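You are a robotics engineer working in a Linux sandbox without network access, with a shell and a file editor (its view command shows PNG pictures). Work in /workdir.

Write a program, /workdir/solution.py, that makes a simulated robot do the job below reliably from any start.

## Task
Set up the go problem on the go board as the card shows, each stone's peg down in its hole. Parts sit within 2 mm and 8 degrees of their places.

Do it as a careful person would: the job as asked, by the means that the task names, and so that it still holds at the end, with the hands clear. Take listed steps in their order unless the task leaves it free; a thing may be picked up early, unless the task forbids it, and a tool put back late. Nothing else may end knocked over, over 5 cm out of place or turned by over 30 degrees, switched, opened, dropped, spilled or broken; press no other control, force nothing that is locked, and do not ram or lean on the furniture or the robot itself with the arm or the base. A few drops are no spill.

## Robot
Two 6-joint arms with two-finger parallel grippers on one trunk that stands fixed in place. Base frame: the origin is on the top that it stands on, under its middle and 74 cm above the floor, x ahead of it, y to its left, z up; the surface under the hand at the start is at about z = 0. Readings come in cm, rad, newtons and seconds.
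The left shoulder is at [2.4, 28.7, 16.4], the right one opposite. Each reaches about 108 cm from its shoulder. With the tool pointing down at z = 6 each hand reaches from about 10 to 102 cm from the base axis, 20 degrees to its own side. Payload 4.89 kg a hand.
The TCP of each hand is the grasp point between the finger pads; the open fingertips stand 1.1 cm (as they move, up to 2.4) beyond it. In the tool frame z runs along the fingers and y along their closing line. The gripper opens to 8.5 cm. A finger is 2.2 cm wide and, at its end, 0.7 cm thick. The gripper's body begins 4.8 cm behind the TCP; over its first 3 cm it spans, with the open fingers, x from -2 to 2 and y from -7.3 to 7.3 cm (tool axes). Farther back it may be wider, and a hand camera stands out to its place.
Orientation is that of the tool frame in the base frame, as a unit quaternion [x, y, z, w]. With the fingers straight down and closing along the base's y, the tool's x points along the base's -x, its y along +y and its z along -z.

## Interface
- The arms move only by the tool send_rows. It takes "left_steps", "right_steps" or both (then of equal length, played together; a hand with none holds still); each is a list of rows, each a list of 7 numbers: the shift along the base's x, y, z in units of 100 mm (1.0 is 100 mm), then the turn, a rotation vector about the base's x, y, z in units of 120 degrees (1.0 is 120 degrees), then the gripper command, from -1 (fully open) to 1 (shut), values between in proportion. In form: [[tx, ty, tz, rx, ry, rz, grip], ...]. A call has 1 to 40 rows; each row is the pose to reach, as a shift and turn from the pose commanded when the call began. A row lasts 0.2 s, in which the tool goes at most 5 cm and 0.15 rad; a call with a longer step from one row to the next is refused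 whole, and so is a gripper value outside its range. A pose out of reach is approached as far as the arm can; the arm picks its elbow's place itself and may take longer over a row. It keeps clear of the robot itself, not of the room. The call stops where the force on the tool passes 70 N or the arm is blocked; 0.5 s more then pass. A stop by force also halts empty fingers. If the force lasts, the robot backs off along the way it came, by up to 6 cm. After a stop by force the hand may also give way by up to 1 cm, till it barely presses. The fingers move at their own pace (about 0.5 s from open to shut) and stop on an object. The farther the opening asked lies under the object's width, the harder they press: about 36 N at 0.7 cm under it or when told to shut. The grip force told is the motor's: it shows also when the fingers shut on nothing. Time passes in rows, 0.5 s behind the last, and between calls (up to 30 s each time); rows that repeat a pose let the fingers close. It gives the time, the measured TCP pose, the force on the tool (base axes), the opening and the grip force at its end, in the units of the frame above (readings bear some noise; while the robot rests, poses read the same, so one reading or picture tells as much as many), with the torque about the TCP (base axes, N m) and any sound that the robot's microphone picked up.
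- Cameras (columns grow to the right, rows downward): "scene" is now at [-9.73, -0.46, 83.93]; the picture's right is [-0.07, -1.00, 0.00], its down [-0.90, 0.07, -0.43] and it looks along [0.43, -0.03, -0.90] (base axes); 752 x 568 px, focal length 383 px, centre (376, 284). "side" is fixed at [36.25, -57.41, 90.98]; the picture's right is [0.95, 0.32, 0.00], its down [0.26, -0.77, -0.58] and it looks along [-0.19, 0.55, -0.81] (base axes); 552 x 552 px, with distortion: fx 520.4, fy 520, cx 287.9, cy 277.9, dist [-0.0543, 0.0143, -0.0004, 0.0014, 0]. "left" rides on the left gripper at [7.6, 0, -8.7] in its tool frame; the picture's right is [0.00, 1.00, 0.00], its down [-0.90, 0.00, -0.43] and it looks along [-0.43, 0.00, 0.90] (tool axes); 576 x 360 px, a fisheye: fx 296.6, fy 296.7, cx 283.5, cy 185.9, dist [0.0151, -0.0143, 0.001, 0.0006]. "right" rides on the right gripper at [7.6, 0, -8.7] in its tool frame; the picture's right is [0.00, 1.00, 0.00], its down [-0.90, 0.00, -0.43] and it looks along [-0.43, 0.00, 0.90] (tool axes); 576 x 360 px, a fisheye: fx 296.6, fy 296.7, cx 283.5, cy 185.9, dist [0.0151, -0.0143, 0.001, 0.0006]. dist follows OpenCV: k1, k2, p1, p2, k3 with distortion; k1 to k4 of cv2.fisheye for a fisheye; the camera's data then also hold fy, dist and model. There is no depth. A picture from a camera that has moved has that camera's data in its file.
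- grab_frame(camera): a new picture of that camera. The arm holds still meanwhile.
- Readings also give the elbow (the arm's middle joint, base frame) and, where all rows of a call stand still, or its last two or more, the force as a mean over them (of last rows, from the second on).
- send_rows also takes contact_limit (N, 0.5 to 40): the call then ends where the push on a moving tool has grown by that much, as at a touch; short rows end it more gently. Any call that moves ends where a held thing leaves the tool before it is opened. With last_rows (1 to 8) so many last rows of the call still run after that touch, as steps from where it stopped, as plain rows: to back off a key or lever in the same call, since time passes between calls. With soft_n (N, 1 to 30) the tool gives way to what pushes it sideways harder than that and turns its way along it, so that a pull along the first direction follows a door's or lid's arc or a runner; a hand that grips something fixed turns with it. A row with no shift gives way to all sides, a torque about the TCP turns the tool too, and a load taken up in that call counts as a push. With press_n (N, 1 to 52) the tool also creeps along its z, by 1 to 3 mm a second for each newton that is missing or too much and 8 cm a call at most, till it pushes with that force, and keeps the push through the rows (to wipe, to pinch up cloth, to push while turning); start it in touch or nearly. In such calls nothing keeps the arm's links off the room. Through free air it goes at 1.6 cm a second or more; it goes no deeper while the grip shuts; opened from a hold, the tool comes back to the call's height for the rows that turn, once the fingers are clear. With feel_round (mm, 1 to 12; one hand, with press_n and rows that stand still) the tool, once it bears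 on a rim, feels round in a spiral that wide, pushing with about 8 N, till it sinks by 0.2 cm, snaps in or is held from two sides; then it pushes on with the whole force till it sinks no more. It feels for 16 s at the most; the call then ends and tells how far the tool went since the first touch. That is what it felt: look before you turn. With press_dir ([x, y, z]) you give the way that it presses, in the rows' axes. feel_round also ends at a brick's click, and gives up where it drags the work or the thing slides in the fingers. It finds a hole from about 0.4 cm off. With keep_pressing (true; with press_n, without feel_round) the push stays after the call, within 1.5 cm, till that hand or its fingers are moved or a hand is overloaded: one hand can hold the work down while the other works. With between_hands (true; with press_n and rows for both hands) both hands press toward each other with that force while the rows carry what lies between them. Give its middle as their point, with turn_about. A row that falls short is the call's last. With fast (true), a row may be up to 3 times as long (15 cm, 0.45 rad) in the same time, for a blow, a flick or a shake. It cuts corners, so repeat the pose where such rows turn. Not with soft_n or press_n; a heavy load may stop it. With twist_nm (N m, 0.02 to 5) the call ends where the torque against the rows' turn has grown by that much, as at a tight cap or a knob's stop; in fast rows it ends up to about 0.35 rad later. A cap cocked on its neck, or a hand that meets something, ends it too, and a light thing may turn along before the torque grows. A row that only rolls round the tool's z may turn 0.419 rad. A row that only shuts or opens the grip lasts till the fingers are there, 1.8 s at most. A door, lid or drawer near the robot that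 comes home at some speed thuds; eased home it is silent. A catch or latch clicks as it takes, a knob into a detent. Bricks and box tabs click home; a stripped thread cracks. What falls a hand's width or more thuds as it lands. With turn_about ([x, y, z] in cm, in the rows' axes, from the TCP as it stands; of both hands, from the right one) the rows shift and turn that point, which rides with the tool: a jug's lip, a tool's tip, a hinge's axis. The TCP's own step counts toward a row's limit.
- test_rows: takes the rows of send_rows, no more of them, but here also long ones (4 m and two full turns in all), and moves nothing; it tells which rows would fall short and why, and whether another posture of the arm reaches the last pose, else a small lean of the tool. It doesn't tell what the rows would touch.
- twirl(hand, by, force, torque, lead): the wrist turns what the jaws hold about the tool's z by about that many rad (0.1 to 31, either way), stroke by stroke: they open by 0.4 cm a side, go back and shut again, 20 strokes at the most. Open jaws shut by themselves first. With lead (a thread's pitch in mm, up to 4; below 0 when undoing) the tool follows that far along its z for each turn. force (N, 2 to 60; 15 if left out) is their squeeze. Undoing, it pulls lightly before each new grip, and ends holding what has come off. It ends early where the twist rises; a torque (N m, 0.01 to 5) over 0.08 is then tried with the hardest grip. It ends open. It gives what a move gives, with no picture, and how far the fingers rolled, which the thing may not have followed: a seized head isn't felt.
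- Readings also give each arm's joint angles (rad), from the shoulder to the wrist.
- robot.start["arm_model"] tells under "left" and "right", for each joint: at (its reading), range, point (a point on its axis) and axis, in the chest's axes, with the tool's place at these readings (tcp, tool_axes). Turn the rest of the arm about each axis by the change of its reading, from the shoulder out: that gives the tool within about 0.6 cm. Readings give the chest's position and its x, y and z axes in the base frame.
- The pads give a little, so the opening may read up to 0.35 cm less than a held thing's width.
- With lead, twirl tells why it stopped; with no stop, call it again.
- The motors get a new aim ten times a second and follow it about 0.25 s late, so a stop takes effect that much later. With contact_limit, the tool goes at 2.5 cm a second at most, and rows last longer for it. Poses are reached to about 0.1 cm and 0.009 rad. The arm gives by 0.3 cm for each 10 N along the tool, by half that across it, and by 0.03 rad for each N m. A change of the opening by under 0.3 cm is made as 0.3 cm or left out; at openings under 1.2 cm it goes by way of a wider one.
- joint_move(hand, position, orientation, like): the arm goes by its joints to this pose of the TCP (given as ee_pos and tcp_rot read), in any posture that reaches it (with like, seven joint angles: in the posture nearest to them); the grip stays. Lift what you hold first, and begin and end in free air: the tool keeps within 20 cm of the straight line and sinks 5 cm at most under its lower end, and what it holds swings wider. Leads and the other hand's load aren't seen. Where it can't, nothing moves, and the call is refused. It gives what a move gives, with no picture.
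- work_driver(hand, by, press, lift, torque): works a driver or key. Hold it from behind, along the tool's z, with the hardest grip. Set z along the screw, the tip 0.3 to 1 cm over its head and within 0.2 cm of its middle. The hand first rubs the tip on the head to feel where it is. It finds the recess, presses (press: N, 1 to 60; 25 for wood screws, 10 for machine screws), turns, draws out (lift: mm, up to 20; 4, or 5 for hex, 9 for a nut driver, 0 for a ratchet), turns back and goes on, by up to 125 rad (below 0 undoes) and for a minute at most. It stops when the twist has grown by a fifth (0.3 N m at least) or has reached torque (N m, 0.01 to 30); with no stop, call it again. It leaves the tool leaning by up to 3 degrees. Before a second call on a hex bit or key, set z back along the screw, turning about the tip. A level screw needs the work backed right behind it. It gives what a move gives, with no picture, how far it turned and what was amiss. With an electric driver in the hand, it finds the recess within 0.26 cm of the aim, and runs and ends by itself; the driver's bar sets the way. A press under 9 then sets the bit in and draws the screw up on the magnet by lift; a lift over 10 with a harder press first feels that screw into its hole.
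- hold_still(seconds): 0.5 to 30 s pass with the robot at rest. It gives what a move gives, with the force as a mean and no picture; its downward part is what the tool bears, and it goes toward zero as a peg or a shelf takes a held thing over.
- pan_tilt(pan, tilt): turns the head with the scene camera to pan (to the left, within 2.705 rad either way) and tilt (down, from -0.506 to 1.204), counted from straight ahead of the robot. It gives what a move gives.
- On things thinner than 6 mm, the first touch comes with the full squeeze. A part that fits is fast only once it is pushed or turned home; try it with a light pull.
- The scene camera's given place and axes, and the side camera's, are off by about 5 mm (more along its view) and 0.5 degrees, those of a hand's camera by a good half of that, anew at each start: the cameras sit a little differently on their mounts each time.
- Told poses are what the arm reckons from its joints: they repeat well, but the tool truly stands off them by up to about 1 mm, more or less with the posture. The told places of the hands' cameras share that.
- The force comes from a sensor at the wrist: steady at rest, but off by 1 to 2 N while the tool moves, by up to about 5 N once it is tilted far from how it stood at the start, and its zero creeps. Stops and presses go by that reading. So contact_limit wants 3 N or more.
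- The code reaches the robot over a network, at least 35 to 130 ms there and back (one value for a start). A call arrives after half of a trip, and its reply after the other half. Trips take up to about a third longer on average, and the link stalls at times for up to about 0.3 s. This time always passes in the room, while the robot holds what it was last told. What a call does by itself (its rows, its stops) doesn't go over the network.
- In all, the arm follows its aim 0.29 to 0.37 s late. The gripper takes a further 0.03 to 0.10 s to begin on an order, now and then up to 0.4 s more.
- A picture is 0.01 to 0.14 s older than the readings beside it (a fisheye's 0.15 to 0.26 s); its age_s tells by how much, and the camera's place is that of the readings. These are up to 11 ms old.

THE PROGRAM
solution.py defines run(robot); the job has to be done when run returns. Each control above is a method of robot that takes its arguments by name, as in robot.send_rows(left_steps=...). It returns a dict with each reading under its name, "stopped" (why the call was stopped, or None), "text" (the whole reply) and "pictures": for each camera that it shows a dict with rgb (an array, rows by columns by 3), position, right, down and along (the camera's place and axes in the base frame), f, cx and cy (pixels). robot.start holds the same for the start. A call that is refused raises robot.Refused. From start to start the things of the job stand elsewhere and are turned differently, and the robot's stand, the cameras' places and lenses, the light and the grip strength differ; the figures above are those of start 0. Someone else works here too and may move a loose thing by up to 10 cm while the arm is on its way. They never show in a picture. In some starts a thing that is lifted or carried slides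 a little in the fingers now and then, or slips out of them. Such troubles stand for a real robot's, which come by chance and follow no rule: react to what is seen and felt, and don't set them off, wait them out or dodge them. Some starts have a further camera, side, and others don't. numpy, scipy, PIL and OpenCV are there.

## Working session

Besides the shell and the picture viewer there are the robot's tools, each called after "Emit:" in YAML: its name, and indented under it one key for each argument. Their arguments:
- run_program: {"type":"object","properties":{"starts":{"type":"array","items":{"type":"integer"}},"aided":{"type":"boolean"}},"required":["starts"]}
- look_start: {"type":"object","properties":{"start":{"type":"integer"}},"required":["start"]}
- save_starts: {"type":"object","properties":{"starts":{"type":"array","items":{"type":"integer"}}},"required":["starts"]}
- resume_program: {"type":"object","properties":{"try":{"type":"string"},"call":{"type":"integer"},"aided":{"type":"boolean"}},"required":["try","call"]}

Start 0 reads:
t: 0.0
left_ee_pos: [54.08, 14.91, 35.03]
left_tcp_rot: [0.0, 1.0, -0.001, 0.001]
left_contact_force: [0.0, 0.0, 0.0]
left_ft_torque: [0.0, 0.0, 0.0]
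left_opening: 8.53
left_grip_force: 0.0
left_joint angles: [0.267, 0.101, 0.0, 1.457, 1.559, 1.571, 0.267]
left_elbow: [9.92, 40.2, 58.69]
right_ee_pos: [56.7, -24.95, 28.32]
right_tcp_rot: [0.001, 1.0, 0.0, 0.0]
right_contact_force: [0.0, 0.0, 0.0]
right_ft_torque: [0.0, 0.0, 0.0]
right_opening: 8.53
right_grip_force: 0.0
right_joint angles: [0.072, 0.072, 0.0, 1.66, 1.731, 1.571, 0.072]
right_elbow: [9.0, -41.11, 58.78]
chest position: [-0.01, 0.0, 16.4]
chest axes: [[1.0, -0.0002, 0.0], [0.0002, 1.0, 0.0], [0.0, 0.0, 1.0]]
head pan, tilt: [-0.073, 1.126]
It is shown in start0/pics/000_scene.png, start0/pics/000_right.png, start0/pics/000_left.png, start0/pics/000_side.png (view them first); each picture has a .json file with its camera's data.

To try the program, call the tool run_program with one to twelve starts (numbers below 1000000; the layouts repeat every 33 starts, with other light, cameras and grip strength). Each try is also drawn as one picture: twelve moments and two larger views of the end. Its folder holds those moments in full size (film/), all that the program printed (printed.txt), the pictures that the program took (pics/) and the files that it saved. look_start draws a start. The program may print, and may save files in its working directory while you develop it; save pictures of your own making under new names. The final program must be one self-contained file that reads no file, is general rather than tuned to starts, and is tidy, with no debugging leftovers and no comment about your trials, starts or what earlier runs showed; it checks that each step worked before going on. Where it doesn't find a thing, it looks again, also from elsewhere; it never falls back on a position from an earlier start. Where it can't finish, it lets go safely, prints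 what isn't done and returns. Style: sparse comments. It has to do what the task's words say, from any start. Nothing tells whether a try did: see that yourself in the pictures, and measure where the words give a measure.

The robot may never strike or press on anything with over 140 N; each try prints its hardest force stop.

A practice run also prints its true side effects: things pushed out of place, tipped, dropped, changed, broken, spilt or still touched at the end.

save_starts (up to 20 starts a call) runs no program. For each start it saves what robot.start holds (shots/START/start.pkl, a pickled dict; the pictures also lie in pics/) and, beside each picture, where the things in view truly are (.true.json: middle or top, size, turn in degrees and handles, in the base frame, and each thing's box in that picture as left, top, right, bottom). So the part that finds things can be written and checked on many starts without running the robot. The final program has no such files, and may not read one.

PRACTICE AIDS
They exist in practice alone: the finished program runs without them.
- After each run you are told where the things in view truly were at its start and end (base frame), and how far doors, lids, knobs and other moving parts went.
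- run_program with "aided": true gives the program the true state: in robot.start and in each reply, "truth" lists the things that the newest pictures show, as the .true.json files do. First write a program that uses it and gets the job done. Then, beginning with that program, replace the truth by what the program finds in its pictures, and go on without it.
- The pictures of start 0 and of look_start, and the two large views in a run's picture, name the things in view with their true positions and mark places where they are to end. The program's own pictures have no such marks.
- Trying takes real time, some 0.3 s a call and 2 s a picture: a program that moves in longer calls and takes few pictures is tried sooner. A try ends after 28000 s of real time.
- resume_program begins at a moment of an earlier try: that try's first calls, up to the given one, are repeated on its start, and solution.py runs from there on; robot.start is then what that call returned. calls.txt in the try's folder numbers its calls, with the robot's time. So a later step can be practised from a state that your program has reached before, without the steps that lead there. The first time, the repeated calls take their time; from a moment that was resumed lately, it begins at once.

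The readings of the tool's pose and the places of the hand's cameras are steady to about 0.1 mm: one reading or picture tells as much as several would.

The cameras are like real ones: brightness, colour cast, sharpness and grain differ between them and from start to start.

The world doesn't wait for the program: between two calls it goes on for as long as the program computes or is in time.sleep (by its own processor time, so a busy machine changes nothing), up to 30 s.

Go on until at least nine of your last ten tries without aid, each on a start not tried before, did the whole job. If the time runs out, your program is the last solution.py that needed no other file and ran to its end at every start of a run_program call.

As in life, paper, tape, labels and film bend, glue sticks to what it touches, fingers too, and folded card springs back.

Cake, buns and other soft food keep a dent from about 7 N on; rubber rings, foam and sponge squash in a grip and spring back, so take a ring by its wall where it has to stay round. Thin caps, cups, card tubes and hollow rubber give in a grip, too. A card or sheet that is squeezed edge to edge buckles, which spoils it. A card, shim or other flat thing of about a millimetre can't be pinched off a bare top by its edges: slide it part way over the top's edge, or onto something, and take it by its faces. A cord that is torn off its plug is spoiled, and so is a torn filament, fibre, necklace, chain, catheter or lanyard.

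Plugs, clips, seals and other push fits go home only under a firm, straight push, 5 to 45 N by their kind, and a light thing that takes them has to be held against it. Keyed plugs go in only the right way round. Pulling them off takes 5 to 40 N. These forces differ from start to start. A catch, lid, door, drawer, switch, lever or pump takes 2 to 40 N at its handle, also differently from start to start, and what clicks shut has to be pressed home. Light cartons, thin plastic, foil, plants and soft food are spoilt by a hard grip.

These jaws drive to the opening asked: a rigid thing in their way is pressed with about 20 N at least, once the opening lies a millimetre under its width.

```bash
cd /workdir; ls -laR . | head -50; for f in start0/pics/*.json; do echo $f; cat $f; echo; done; nproc; free -g; python3 -c "import cv2,scipy,numpy;print(cv2.__version__,scipy.__version__,numpy.__version__)"
```

```text
.:
total 16
drwxr-xr-x  4 agent agent 4096 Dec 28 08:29 .
drwxr-xr-x 22 root  root  4096 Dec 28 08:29 ..
drwxr-xr-x  2 agent agent 4096 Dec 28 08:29 pics
drwxr-xr-x  3 agent agent 4096 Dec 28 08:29 start0

./pics:
total 8
drwxr-xr-x 2 agent agent 4096 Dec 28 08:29 .
drwxr-xr-x 4 agent agent 4096 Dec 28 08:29 ..

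./start0:
total 12
drwxr-xr-x 3 agent agent 4096 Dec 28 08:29 .
drwxr-xr-x 4 agent agent 4096 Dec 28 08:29 ..
drwxr-xr-x 2 agent agent 4096 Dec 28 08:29 pics

./start0/pics:
total 1576
drwxr-xr-x 2 agent agent   4096 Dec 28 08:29 .
drwxr-xr-x 3 agent agent   4096 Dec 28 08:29 ..
-rw-r--r-- 1 agent agent    266 Jan  1  1970 000_left.json
-rw-r--r-- 1 agent agent 321018 Jan  1  1970 000_left.png
-rw-r--r-- 1 agent agent    270 Jan  1  1970 000_right.json
-rw-r--r-- 1 agent agent 279474 Jan  1  1970 000_right.png
-rw-r--r-- 1 agent agent    196 Jan  1  1970 000_scene.json
-rw-r--r-- 1 agent agent 557429 Jan  1  1970 000_scene.png
-rw-r--r-- 1 agent agent    273 Jan  1  1970 000_side.json
-rw-r--r-- 1 agent agent 420498 Jan  1  1970 000_side.png
start0/pics/000_left.json
{"position": [46.42, 14.95, 43.68], "right": [-0.0006, 1.0, -0.0028], "down": [0.9023, 0.0019, 0.431], "along": [0.431, -0.0023, -0.9023], "f": 296.6, "cx": 283.5, "cy": 185.9, "fy": 296.7, "dist": [0.0151, -0.0143, 0.001, 0.0006], "model": "fisheye", "age_s": 0.22}
start0/pics/000_right.json
{"position": [49.04, -24.89, 36.98], "right": [0.0013, 1.0, -0.0016], "down": [0.9026, -0.0004, 0.4305], "along": [0.4305, -0.0021, -0.9026], "f": 296.6, "cx": 283.5, "cy": 185.9, "fy": 296.7, "dist": [0.0151, -0.0143, 0.001, 0.0006], "model": "fisheye", "age_s": 0.184}
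start0/pics/000_scene.json
{"position": [-9.73, -0.46, 83.93], "right": [-0.0734, -0.9973, 0.0], "down": [-0.9001, 0.0663, -0.4306], "along": [0.4294, -0.0316, -0.9026], "f": 383.1, "cx": 376.0, "cy": 284.0, "age_s": 0.027}
start0/pics/000_side.json
{"position": [36.25, -57.41, 90.98], "right": [0.9468, 0.3217, 0.0], "down": [0.2615, -0.7698, -0.5823], "along": [-0.1873, 0.5513, -0.813], "f": 520.4, "cx": 287.9, "cy": 277.9, "fy": 520.0, "dist": [-0.0543, 0.0143, -0.0004, 0.0014, 0], "model": "radial", "age_s": 0.037}
2
               total        used        free      shared  buff/cache   available
Mem:               3           0           3           0           0           3
Swap:              0           0           0
4.12.0 1.16.1 2.3.5
```

View /workdir/start0/pics/000_scene.png

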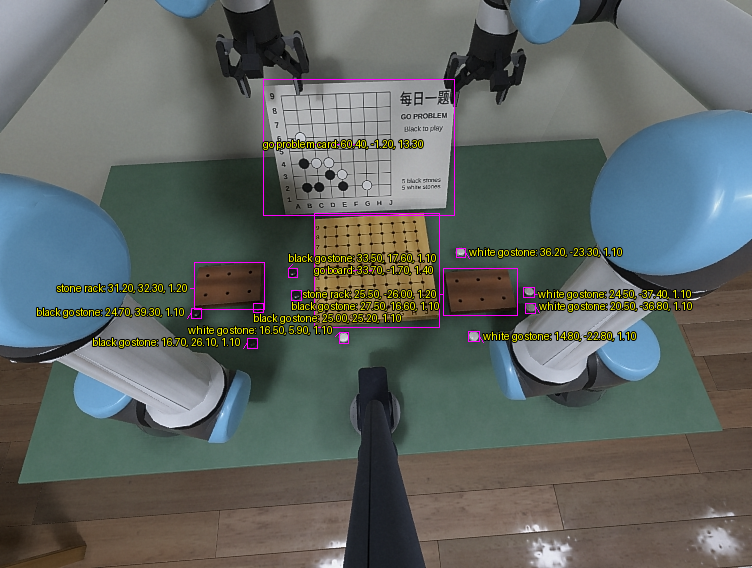

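View /workdir/start0/pics/000_right.png

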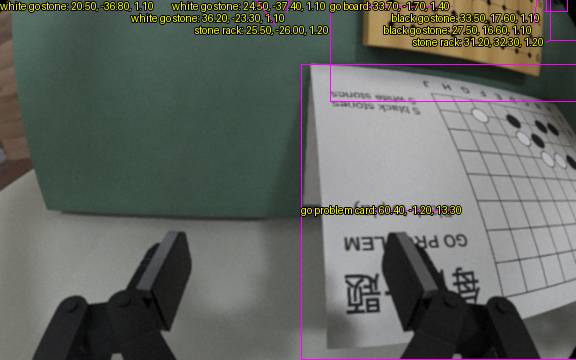

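View /workdir/start0/pics/000_left.png

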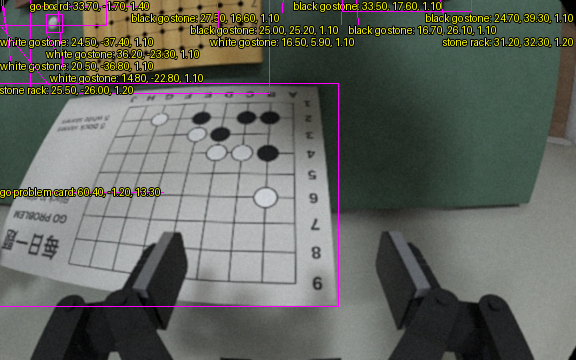

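View /workdir/start0/pics/000_side.png

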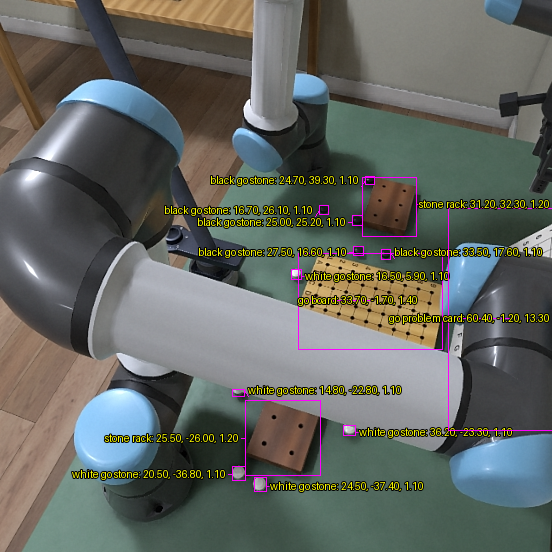

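Emit:
save_starts:
  starts: [0,1,2,3,4,5,6,7,8,9,10,11,12,13,14,15,16,17,18,19]

```text
shots/0: start.pkl, pics/000_scene.true.json, pics/000_right.true.json, pics/000_left.true.json, pics/000_side.true.json
shots/1: start.pkl, pics/000_scene.true.json, pics/000_right.true.json, pics/000_left.true.json, pics/000_side.true.json
shots/2: start.pkl, pics/000_scene.true.json, pics/000_right.true.json, pics/000_left.true.json, pics/000_side.true.json
shots/3: start.pkl, pics/000_scene.true.json, pics/000_right.true.json, pics/000_left.true.json, pics/000_side.true.json
shots/4: start.pkl, pics/000_scene.true.json, pics/000_right.true.json, pics/000_left.true.json, pics/000_side.true.json
shots/5: start.pkl, pics/000_scene.true.json, pics/000_right.true.json, pics/000_left.true.json, pics/000_side.true.json
shots/6: start.pkl, pics/000_scene.true.json, pics/000_right.true.json, pics/000_left.true.json, pics/000_side.true.json
shots/7: start.pkl, pics/000_scene.true.json, pics/000_right.true.json, pics/000_left.true.json, pics/000_side.true.json
shots/8: start.pkl, pics/000_scene.true.json, pics/000_right.true.json, pics/000_left.true.json, pics/000_side.true.json
shots/9: start.pkl, pics/000_scene.true.json, pics/000_right.true.json, pics/000_left.true.json, pics/000_side.true.json
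shots/10: start.pkl, pics/000_scene.true.json, pics/000_right.true.json, pics/000_left.true.json, pics/000_side.true.json
shots/11: start.pkl, pics/000_scene.true.json, pics/000_right.true.json, pics/000_left.true.json, pics/000_side.true.json
shots/12: start.pkl, pics/000_scene.true.json, pics/000_right.true.json, pics/000_left.true.json, pics/000_side.true.json
shots/13: start.pkl, pics/000_scene.true.json, pics/000_right.true.json, pics/000_left.true.json, pics/000_side.true.json
shots/14: start.pkl, pics/000_scene.true.json, pics/000_right.true.json, pics/000_left.true.json, pics/000_side.true.json
shots/15: start.pkl, pics/000_scene.true.json, pics/000_right.true.json, pics/000_left.true.json, pics/000_side.true.json
shots/16: start.pkl, pics/000_scene.true.json, pics/000_right.true.json, pics/000_left.true.json, pics/000_side.true.json
shots/17: start.pkl, pics/000_scene.true.json, pics/000_right.true.json, pics/000_left.true.json, pics/000_side.true.json
shots/18: start.pkl, pics/000_scene.true.json, pics/000_right.true.json, pics/000_left.true.json, pics/000_side.true.json
shots/19: start.pkl, pics/000_scene.true.json, pics/000_right.true.json, pics/000_left.true.json, pics/000_side.true.json
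```

Emit:
save_starts:
  starts: [20,21,22,23,24,25,26,27,28,29,30,31,32]

```text
shots/20: start.pkl, pics/000_scene.true.json, pics/000_right.true.json, pics/000_left.true.json, pics/000_side.true.json
shots/21: start.pkl, pics/000_scene.true.json, pics/000_right.true.json, pics/000_left.true.json, pics/000_side.true.json
shots/22: start.pkl, pics/000_scene.true.json, pics/000_right.true.json, pics/000_left.true.json, pics/000_side.true.json
shots/23: start.pkl, pics/000_scene.true.json, pics/000_right.true.json, pics/000_left.true.json, pics/000_side.true.json
shots/24: start.pkl, pics/000_scene.true.json, pics/000_right.true.json, pics/000_left.true.json, pics/000_side.true.json
shots/25: start.pkl, pics/000_scene.true.json, pics/000_right.true.json, pics/000_left.true.json, pics/000_side.true.json
shots/26: start.pkl, pics/000_scene.true.json, pics/000_right.true.json, pics/000_left.true.json, pics/000_side.true.json
shots/27: start.pkl, pics/000_scene.true.json, pics/000_right.true.json, pics/000_left.true.json, pics/000_side.true.json
shots/28: start.pkl, pics/000_scene.true.json, pics/000_right.true.json, pics/000_left.true.json, pics/000_side.true.json
shots/29: start.pkl, pics/000_scene.true.json, pics/000_right.true.json, pics/000_left.true.json, pics/000_side.true.json
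shots/30: start.pkl, pics/000_scene.true.json, pics/000_right.true.json, pics/000_left.true.json, pics/000_side.true.json
shots/31: start.pkl, pics/000_scene.true.json, pics/000_right.true.json, pics/000_left.true.json, pics/000_side.true.json
shots/32: start.pkl, pics/000_scene.true.json, pics/000_right.true.json, pics/000_left.true.json, pics/000_side.true.json
```

```bash
cd /workdir; ls shots/0 shots/0/pics; cat shots/0/pics/000_scene.true.json; python3 -c "
import pickle
d=pickle.load(open('shots/0/start.pkl','rb'))
for k,v in d.items():
    if k=='pictures':
        for c,p in v.items():
            print(c,{a:(b if a!='rgb' else b.shape) for a,b in p.items()})
    else: print(k,repr(v))
"
```

```text
shots/0:
pics
start.pkl

shots/0/pics:
000_left.json
000_left.png
000_left.true.json
000_right.json
000_right.png
000_right.true.json
000_scene.json
000_scene.png
000_scene.true.json
000_side.json
000_side.png
000_side.true.json
{"time_s": 0.0, "things": [{"name": "go board", "centre": [33.7, -1.7, 1.4], "size": [27.8, 27.8, 2.8], "yaw": -90.0, "tilt": 0, "foot_top_z": [0.0, 2.8], "box": [314, 213, 439, 327]}, {"name": "black go stone", "centre": [33.5, 17.6, 1.1], "size": [2.1, 2.1, 2.1], "yaw": -110.0, "tilt": 0, "foot_top_z": [0.0, 2.1], "box": [288, 268, 297, 277]}, {"name": "black go stone", "centre": [24.7, 39.3, 1.1], "size": [2.1, 2.1, 2.1], "yaw": -167.0, "tilt": 0, "foot_top_z": [0.0, 2.1], "box": [191, 308, 201, 318]}, {"name": "black go stone", "centre": [27.5, 16.6, 1.1], "size": [2.1, 2.1, 2.1], "yaw": 142.0, "tilt": 0, "foot_top_z": [0.0, 2.1], "box": [291, 290, 301, 300]}, {"name": "black go stone", "centre": [16.7, 26.1, 1.1], "size": [2.1, 2.1, 2.1], "yaw": -7.0, "tilt": 0, "foot_top_z": [0.0, 2.1], "box": [247, 338, 257, 348]}, {"name": "black go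 stone", "centre": [25.0, 25.2, 1.1], "size": [2.1, 2.1, 2.1], "yaw": 91.0, "tilt": 0, "foot_top_z": [0.0, 2.1], "box": [253, 303, 263, 312]}, {"name": "white go stone", "centre": [24.5, -37.4, 1.1], "size": [2.1, 2.1, 2.1], "yaw": -167.0, "tilt": 0, "foot_top_z": [0.0, 2.1], "box": [523, 287, 534, 297]}, {"name": "white go stone", "centre": [36.2, -23.3, 1.1], "size": [2.1, 2.1, 2.1], "yaw": -111.0, "tilt": 0, "foot_top_z": [0.0, 2.1], "box": [456, 248, 465, 257]}, {"name": "white go stone", "centre": [20.5, -36.8, 1.1], "size": [2.1, 2.1, 2.1], "yaw": -147.0, "tilt": 0, "foot_top_z": [0.0, 2.1], "box": [525, 303, 535, 313]}, {"name": "white go stone", "centre": [14.8, -22.8, 1.1], "size": [2.1, 2.1, 2.1], "yaw": 104.0, "tilt": 0, "foot_top_z": [0.0, 2.1], "box": [468, 331, 479, 341]}, {"name": "white go stone", "centre": [16.5, 5.9, 1.1], "size": [2.1, 2.1, 2.1], "yaw": -83.0, "tilt": 0, "foot_top_z": [0.0, 2.1], "box": [339, 332, 348, 343]}, {"name": "go problem card", "centre": [60.4, -1.2, 13.3], "size": [42.0, 19.3, 26.5], "yaw": -91.0, "tilt": 0, "foot_top_z": [0.0, 26.5], "box": [263, 79, 454, 215]}, {"name": "stone rack", "centre": [25.5, -26.0, 1.2], "size": [15.0, 10.0, 2.4], "yaw": -90.0, "tilt": 0, "foot_top_z": [0.0, 2.4], "box": [443, 268, 517, 315]}, {"name": "stone rack", "centre": [31.2, 32.3, 1.2], "size": [15.0, 10.0, 2.4], "yaw": -89.0, "tilt": 0, "foot_top_z": [0.0, 2.4], "box": [194, 262, 264, 309]}]}stopped None
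text 't: 0.0\nleft_ee_pos: [54.08, 14.91, 35.03]\nleft_tcp_rot: [0.0, 1.0, -0.001, 0.001]\nleft_contact_force: [0.0, 0.0, 0.0]\nleft_ft_torque: [0.0, 0.0, 0.0]\nleft_opening: 8.53\nleft_grip_force: 0.0\nleft_joint angles: [0.267, 0.101, 0.0, 1.457, 1.559, 1.571, 0.267]\nleft_elbow: [9.92, 40.2, 58.69]\nright_ee_pos: [56.7, -24.95, 28.32]\nright_tcp_rot: [0.001, 1.0, 0.0, 0.0]\nright_contact_force: [0.0, 0.0, 0.0]\nright_ft_torque: [0.0, 0.0, 0.0]\nright_opening: 8.53\nright_grip_force: 0.0\nright_joint angles: [0.072, 0.072, 0.0, 1.66, 1.731, 1.571, 0.072]\nright_elbow: [9.0, -41.11, 58.78]\nchest position: [-0.01, 0.0, 16.4]\nchest axes: [[1.0, -0.0002, 0.0], [0.0002, 1.0, 0.0], [0.0, 0.0, 1.0]]\nhead pan, tilt: [-0.073, 1.126]'
t 0.0
left_ee_pos [54.08, 14.91, 35.03]
left_tcp_rot [0.0, 1.0, -0.001, 0.001]
left_contact_force [0.0, 0.0, 0.0]
left_ft_torque [0.0, 0.0, 0.0]
left_opening 8.53
left_grip_force 0.0
left_joint angles [0.267, 0.101, 0.0, 1.457, 1.559, 1.571, 0.267]
left_elbow [9.92, 40.2, 58.69]
right_ee_pos [56.7, -24.95, 28.32]
right_tcp_rot [0.001, 1.0, 0.0, 0.0]
right_contact_force [0.0, 0.0, 0.0]
right_ft_torque [0.0, 0.0, 0.0]
right_opening 8.53
right_grip_force 0.0
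right_joint angles [0.072, 0.072, 0.0, 1.66, 1.731, 1.571, 0.072]
right_elbow [9.0, -41.11, 58.78]
chest position [-0.01, 0.0, 16.4]
chest axes [[1.0, -0.0002, 0.0], [0.0002, 1.0, 0.0], [0.0, 0.0, 1.0]]
head pan, tilt [-0.073, 1.126]
scene {'position': array([-9.73, -0.46, 83.93]), 'right': array([-0.0734, -0.9973,  0.    ]), 'down': array([-0.9001,  0.0663, -0.4306]), 'along': array([ 0.4294, -0.0316, -0.9026]), 'f': 383.1, 'cx': 376.0, 'cy': 284.0, 'age_s': 0.027, 'rgb': (568, 752, 3)}
right {'position': array([ 49.04, -24.89,  36.98]), 'right': array([ 0.0013,  1.    , -0.0016]), 'down': array([ 9.026e-01, -4.000e-04,  4.305e-01]), 'along': array([ 0.4305, -0.0021, -0.9026]), 'f': 296.6, 'cx': 283.5, 'cy': 185.9, 'fy': 296.7, 'dist': array([ 0.0151, -0.0143,  0.001 ,  0.0006]), 'model': 'fisheye', 'age_s': 0.184, 'rgb': (360, 576, 3)}
left {'position': array([46.42, 14.95, 43.68]), 'right': array([-6.0e-04,  1.0e+00, -2.8e-03]), 'down': array([0.9023, 0.0019, 0.431 ]), 'along': array([ 0.431 , -0.0023, -0.9023]), 'f': 296.6, 'cx': 283.5, 'cy': 185.9, 'fy': 296.7, 'dist': array([ 0.0151, -0.0143,  0.001 ,  0.0006]), 'model': 'fisheye', 'age_s': 0.22, 'rgb': (360, 576, 3)}
side {'position': array([ 36.25, -57.41,  90.98]), 'right': array([0.9468, 0.3217, 0.    ]), 'down': array([ 0.2615, -0.7698, -0.5823]), 'along': array([-0.1873,  0.5513, -0.813 ]), 'f': 520.4, 'cx': 287.9, 'cy': 277.9, 'fy': 520.0, 'dist': array([-0.0543,  0.0143, -0.0004,  0.0014,  0.    ]), 'model': 'radial', 'age_s': 0.037, 'rgb': (552, 552, 3)}
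arm_model {'left': {'at': [0.26704, 0.10053, 0.0, 1.45665, 1.55875, 1.5701, 0.26773], 'range': [[-2.96706, 2.96706], [-1.65806, 1.95477], [0.0, 0.0], [0.03491, 2.86234], [-1.15192, 4.76475], [-2.96706, 2.96706], [-3.05433, 3.05433]], 'point': [[6.0, 42.0, 0.0], [2.36, 28.69, 0.0], [2.36, 28.69, 0.0], [9.93, 40.2, 42.29], [47.74, 29.85, 42.82], [44.39, 17.6, 42.82], [54.04, 14.95, 32.84]], 'axis': [[0.0, 0.0, -1.0], [0.2639, 0.9645, 0.0], [0.0, 0.0, 0.0], [0.2639, 0.9645, 0.0], [-0.2639, -0.9645, 0.0], [0.9645, -0.2639, 0.0015], [-0.0013, 0.0012, 1.0]], 'slides': [False, False, False, False, False, False, False], 'tcp': [54.06, 14.94, 18.63], 'tool_axes': [[-1.0, -0.0006, -0.0013], [-0.0006, 1.0, -0.0012], [0.0013, -0.0012, -1.0]]}, 'right': {'at': [0.07103, 0.07226, 0.0, 1.65911, 1.73189, 1.57045, 0.07226], 'range': [[-2.96706, 2.96706], [-1.65806, 1.95477], [0.0, 0.0], [0.03491, 2.86234], [-1.15192, 4.76475], [-2.96706, 2.96706], [-3.05433, 3.05433]], 'point': [[6.0, -42.0, 0.0], [5.02, -28.23, 0.0], [5.02, -28.23, 0.0], [9.01, -41.08, 42.39], [47.61, -38.34, 36.12], [46.71, -25.67, 36.12], [56.69, -24.95, 26.13]], 'axis': [[0.0, 0.0, 1.0], [-0.071, 0.9975, 0.0], [0.0, 0.0, 0.0], [-0.071, 0.9975, 0.0], [0.071, -0.9975, 0.0], [-0.9975, -0.071, -0.0005], [0.0004, 0.0004, -1.0]], 'slides': [False, False, False, False, False, False, False], 'tcp': [56.69, -24.95, 11.92], 'tool_axes': [[-1.0, 0.0012, -0.0004], [0.0012, 1.0, 0.0004], [0.0004, 0.0004, -1.0]]}}
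```

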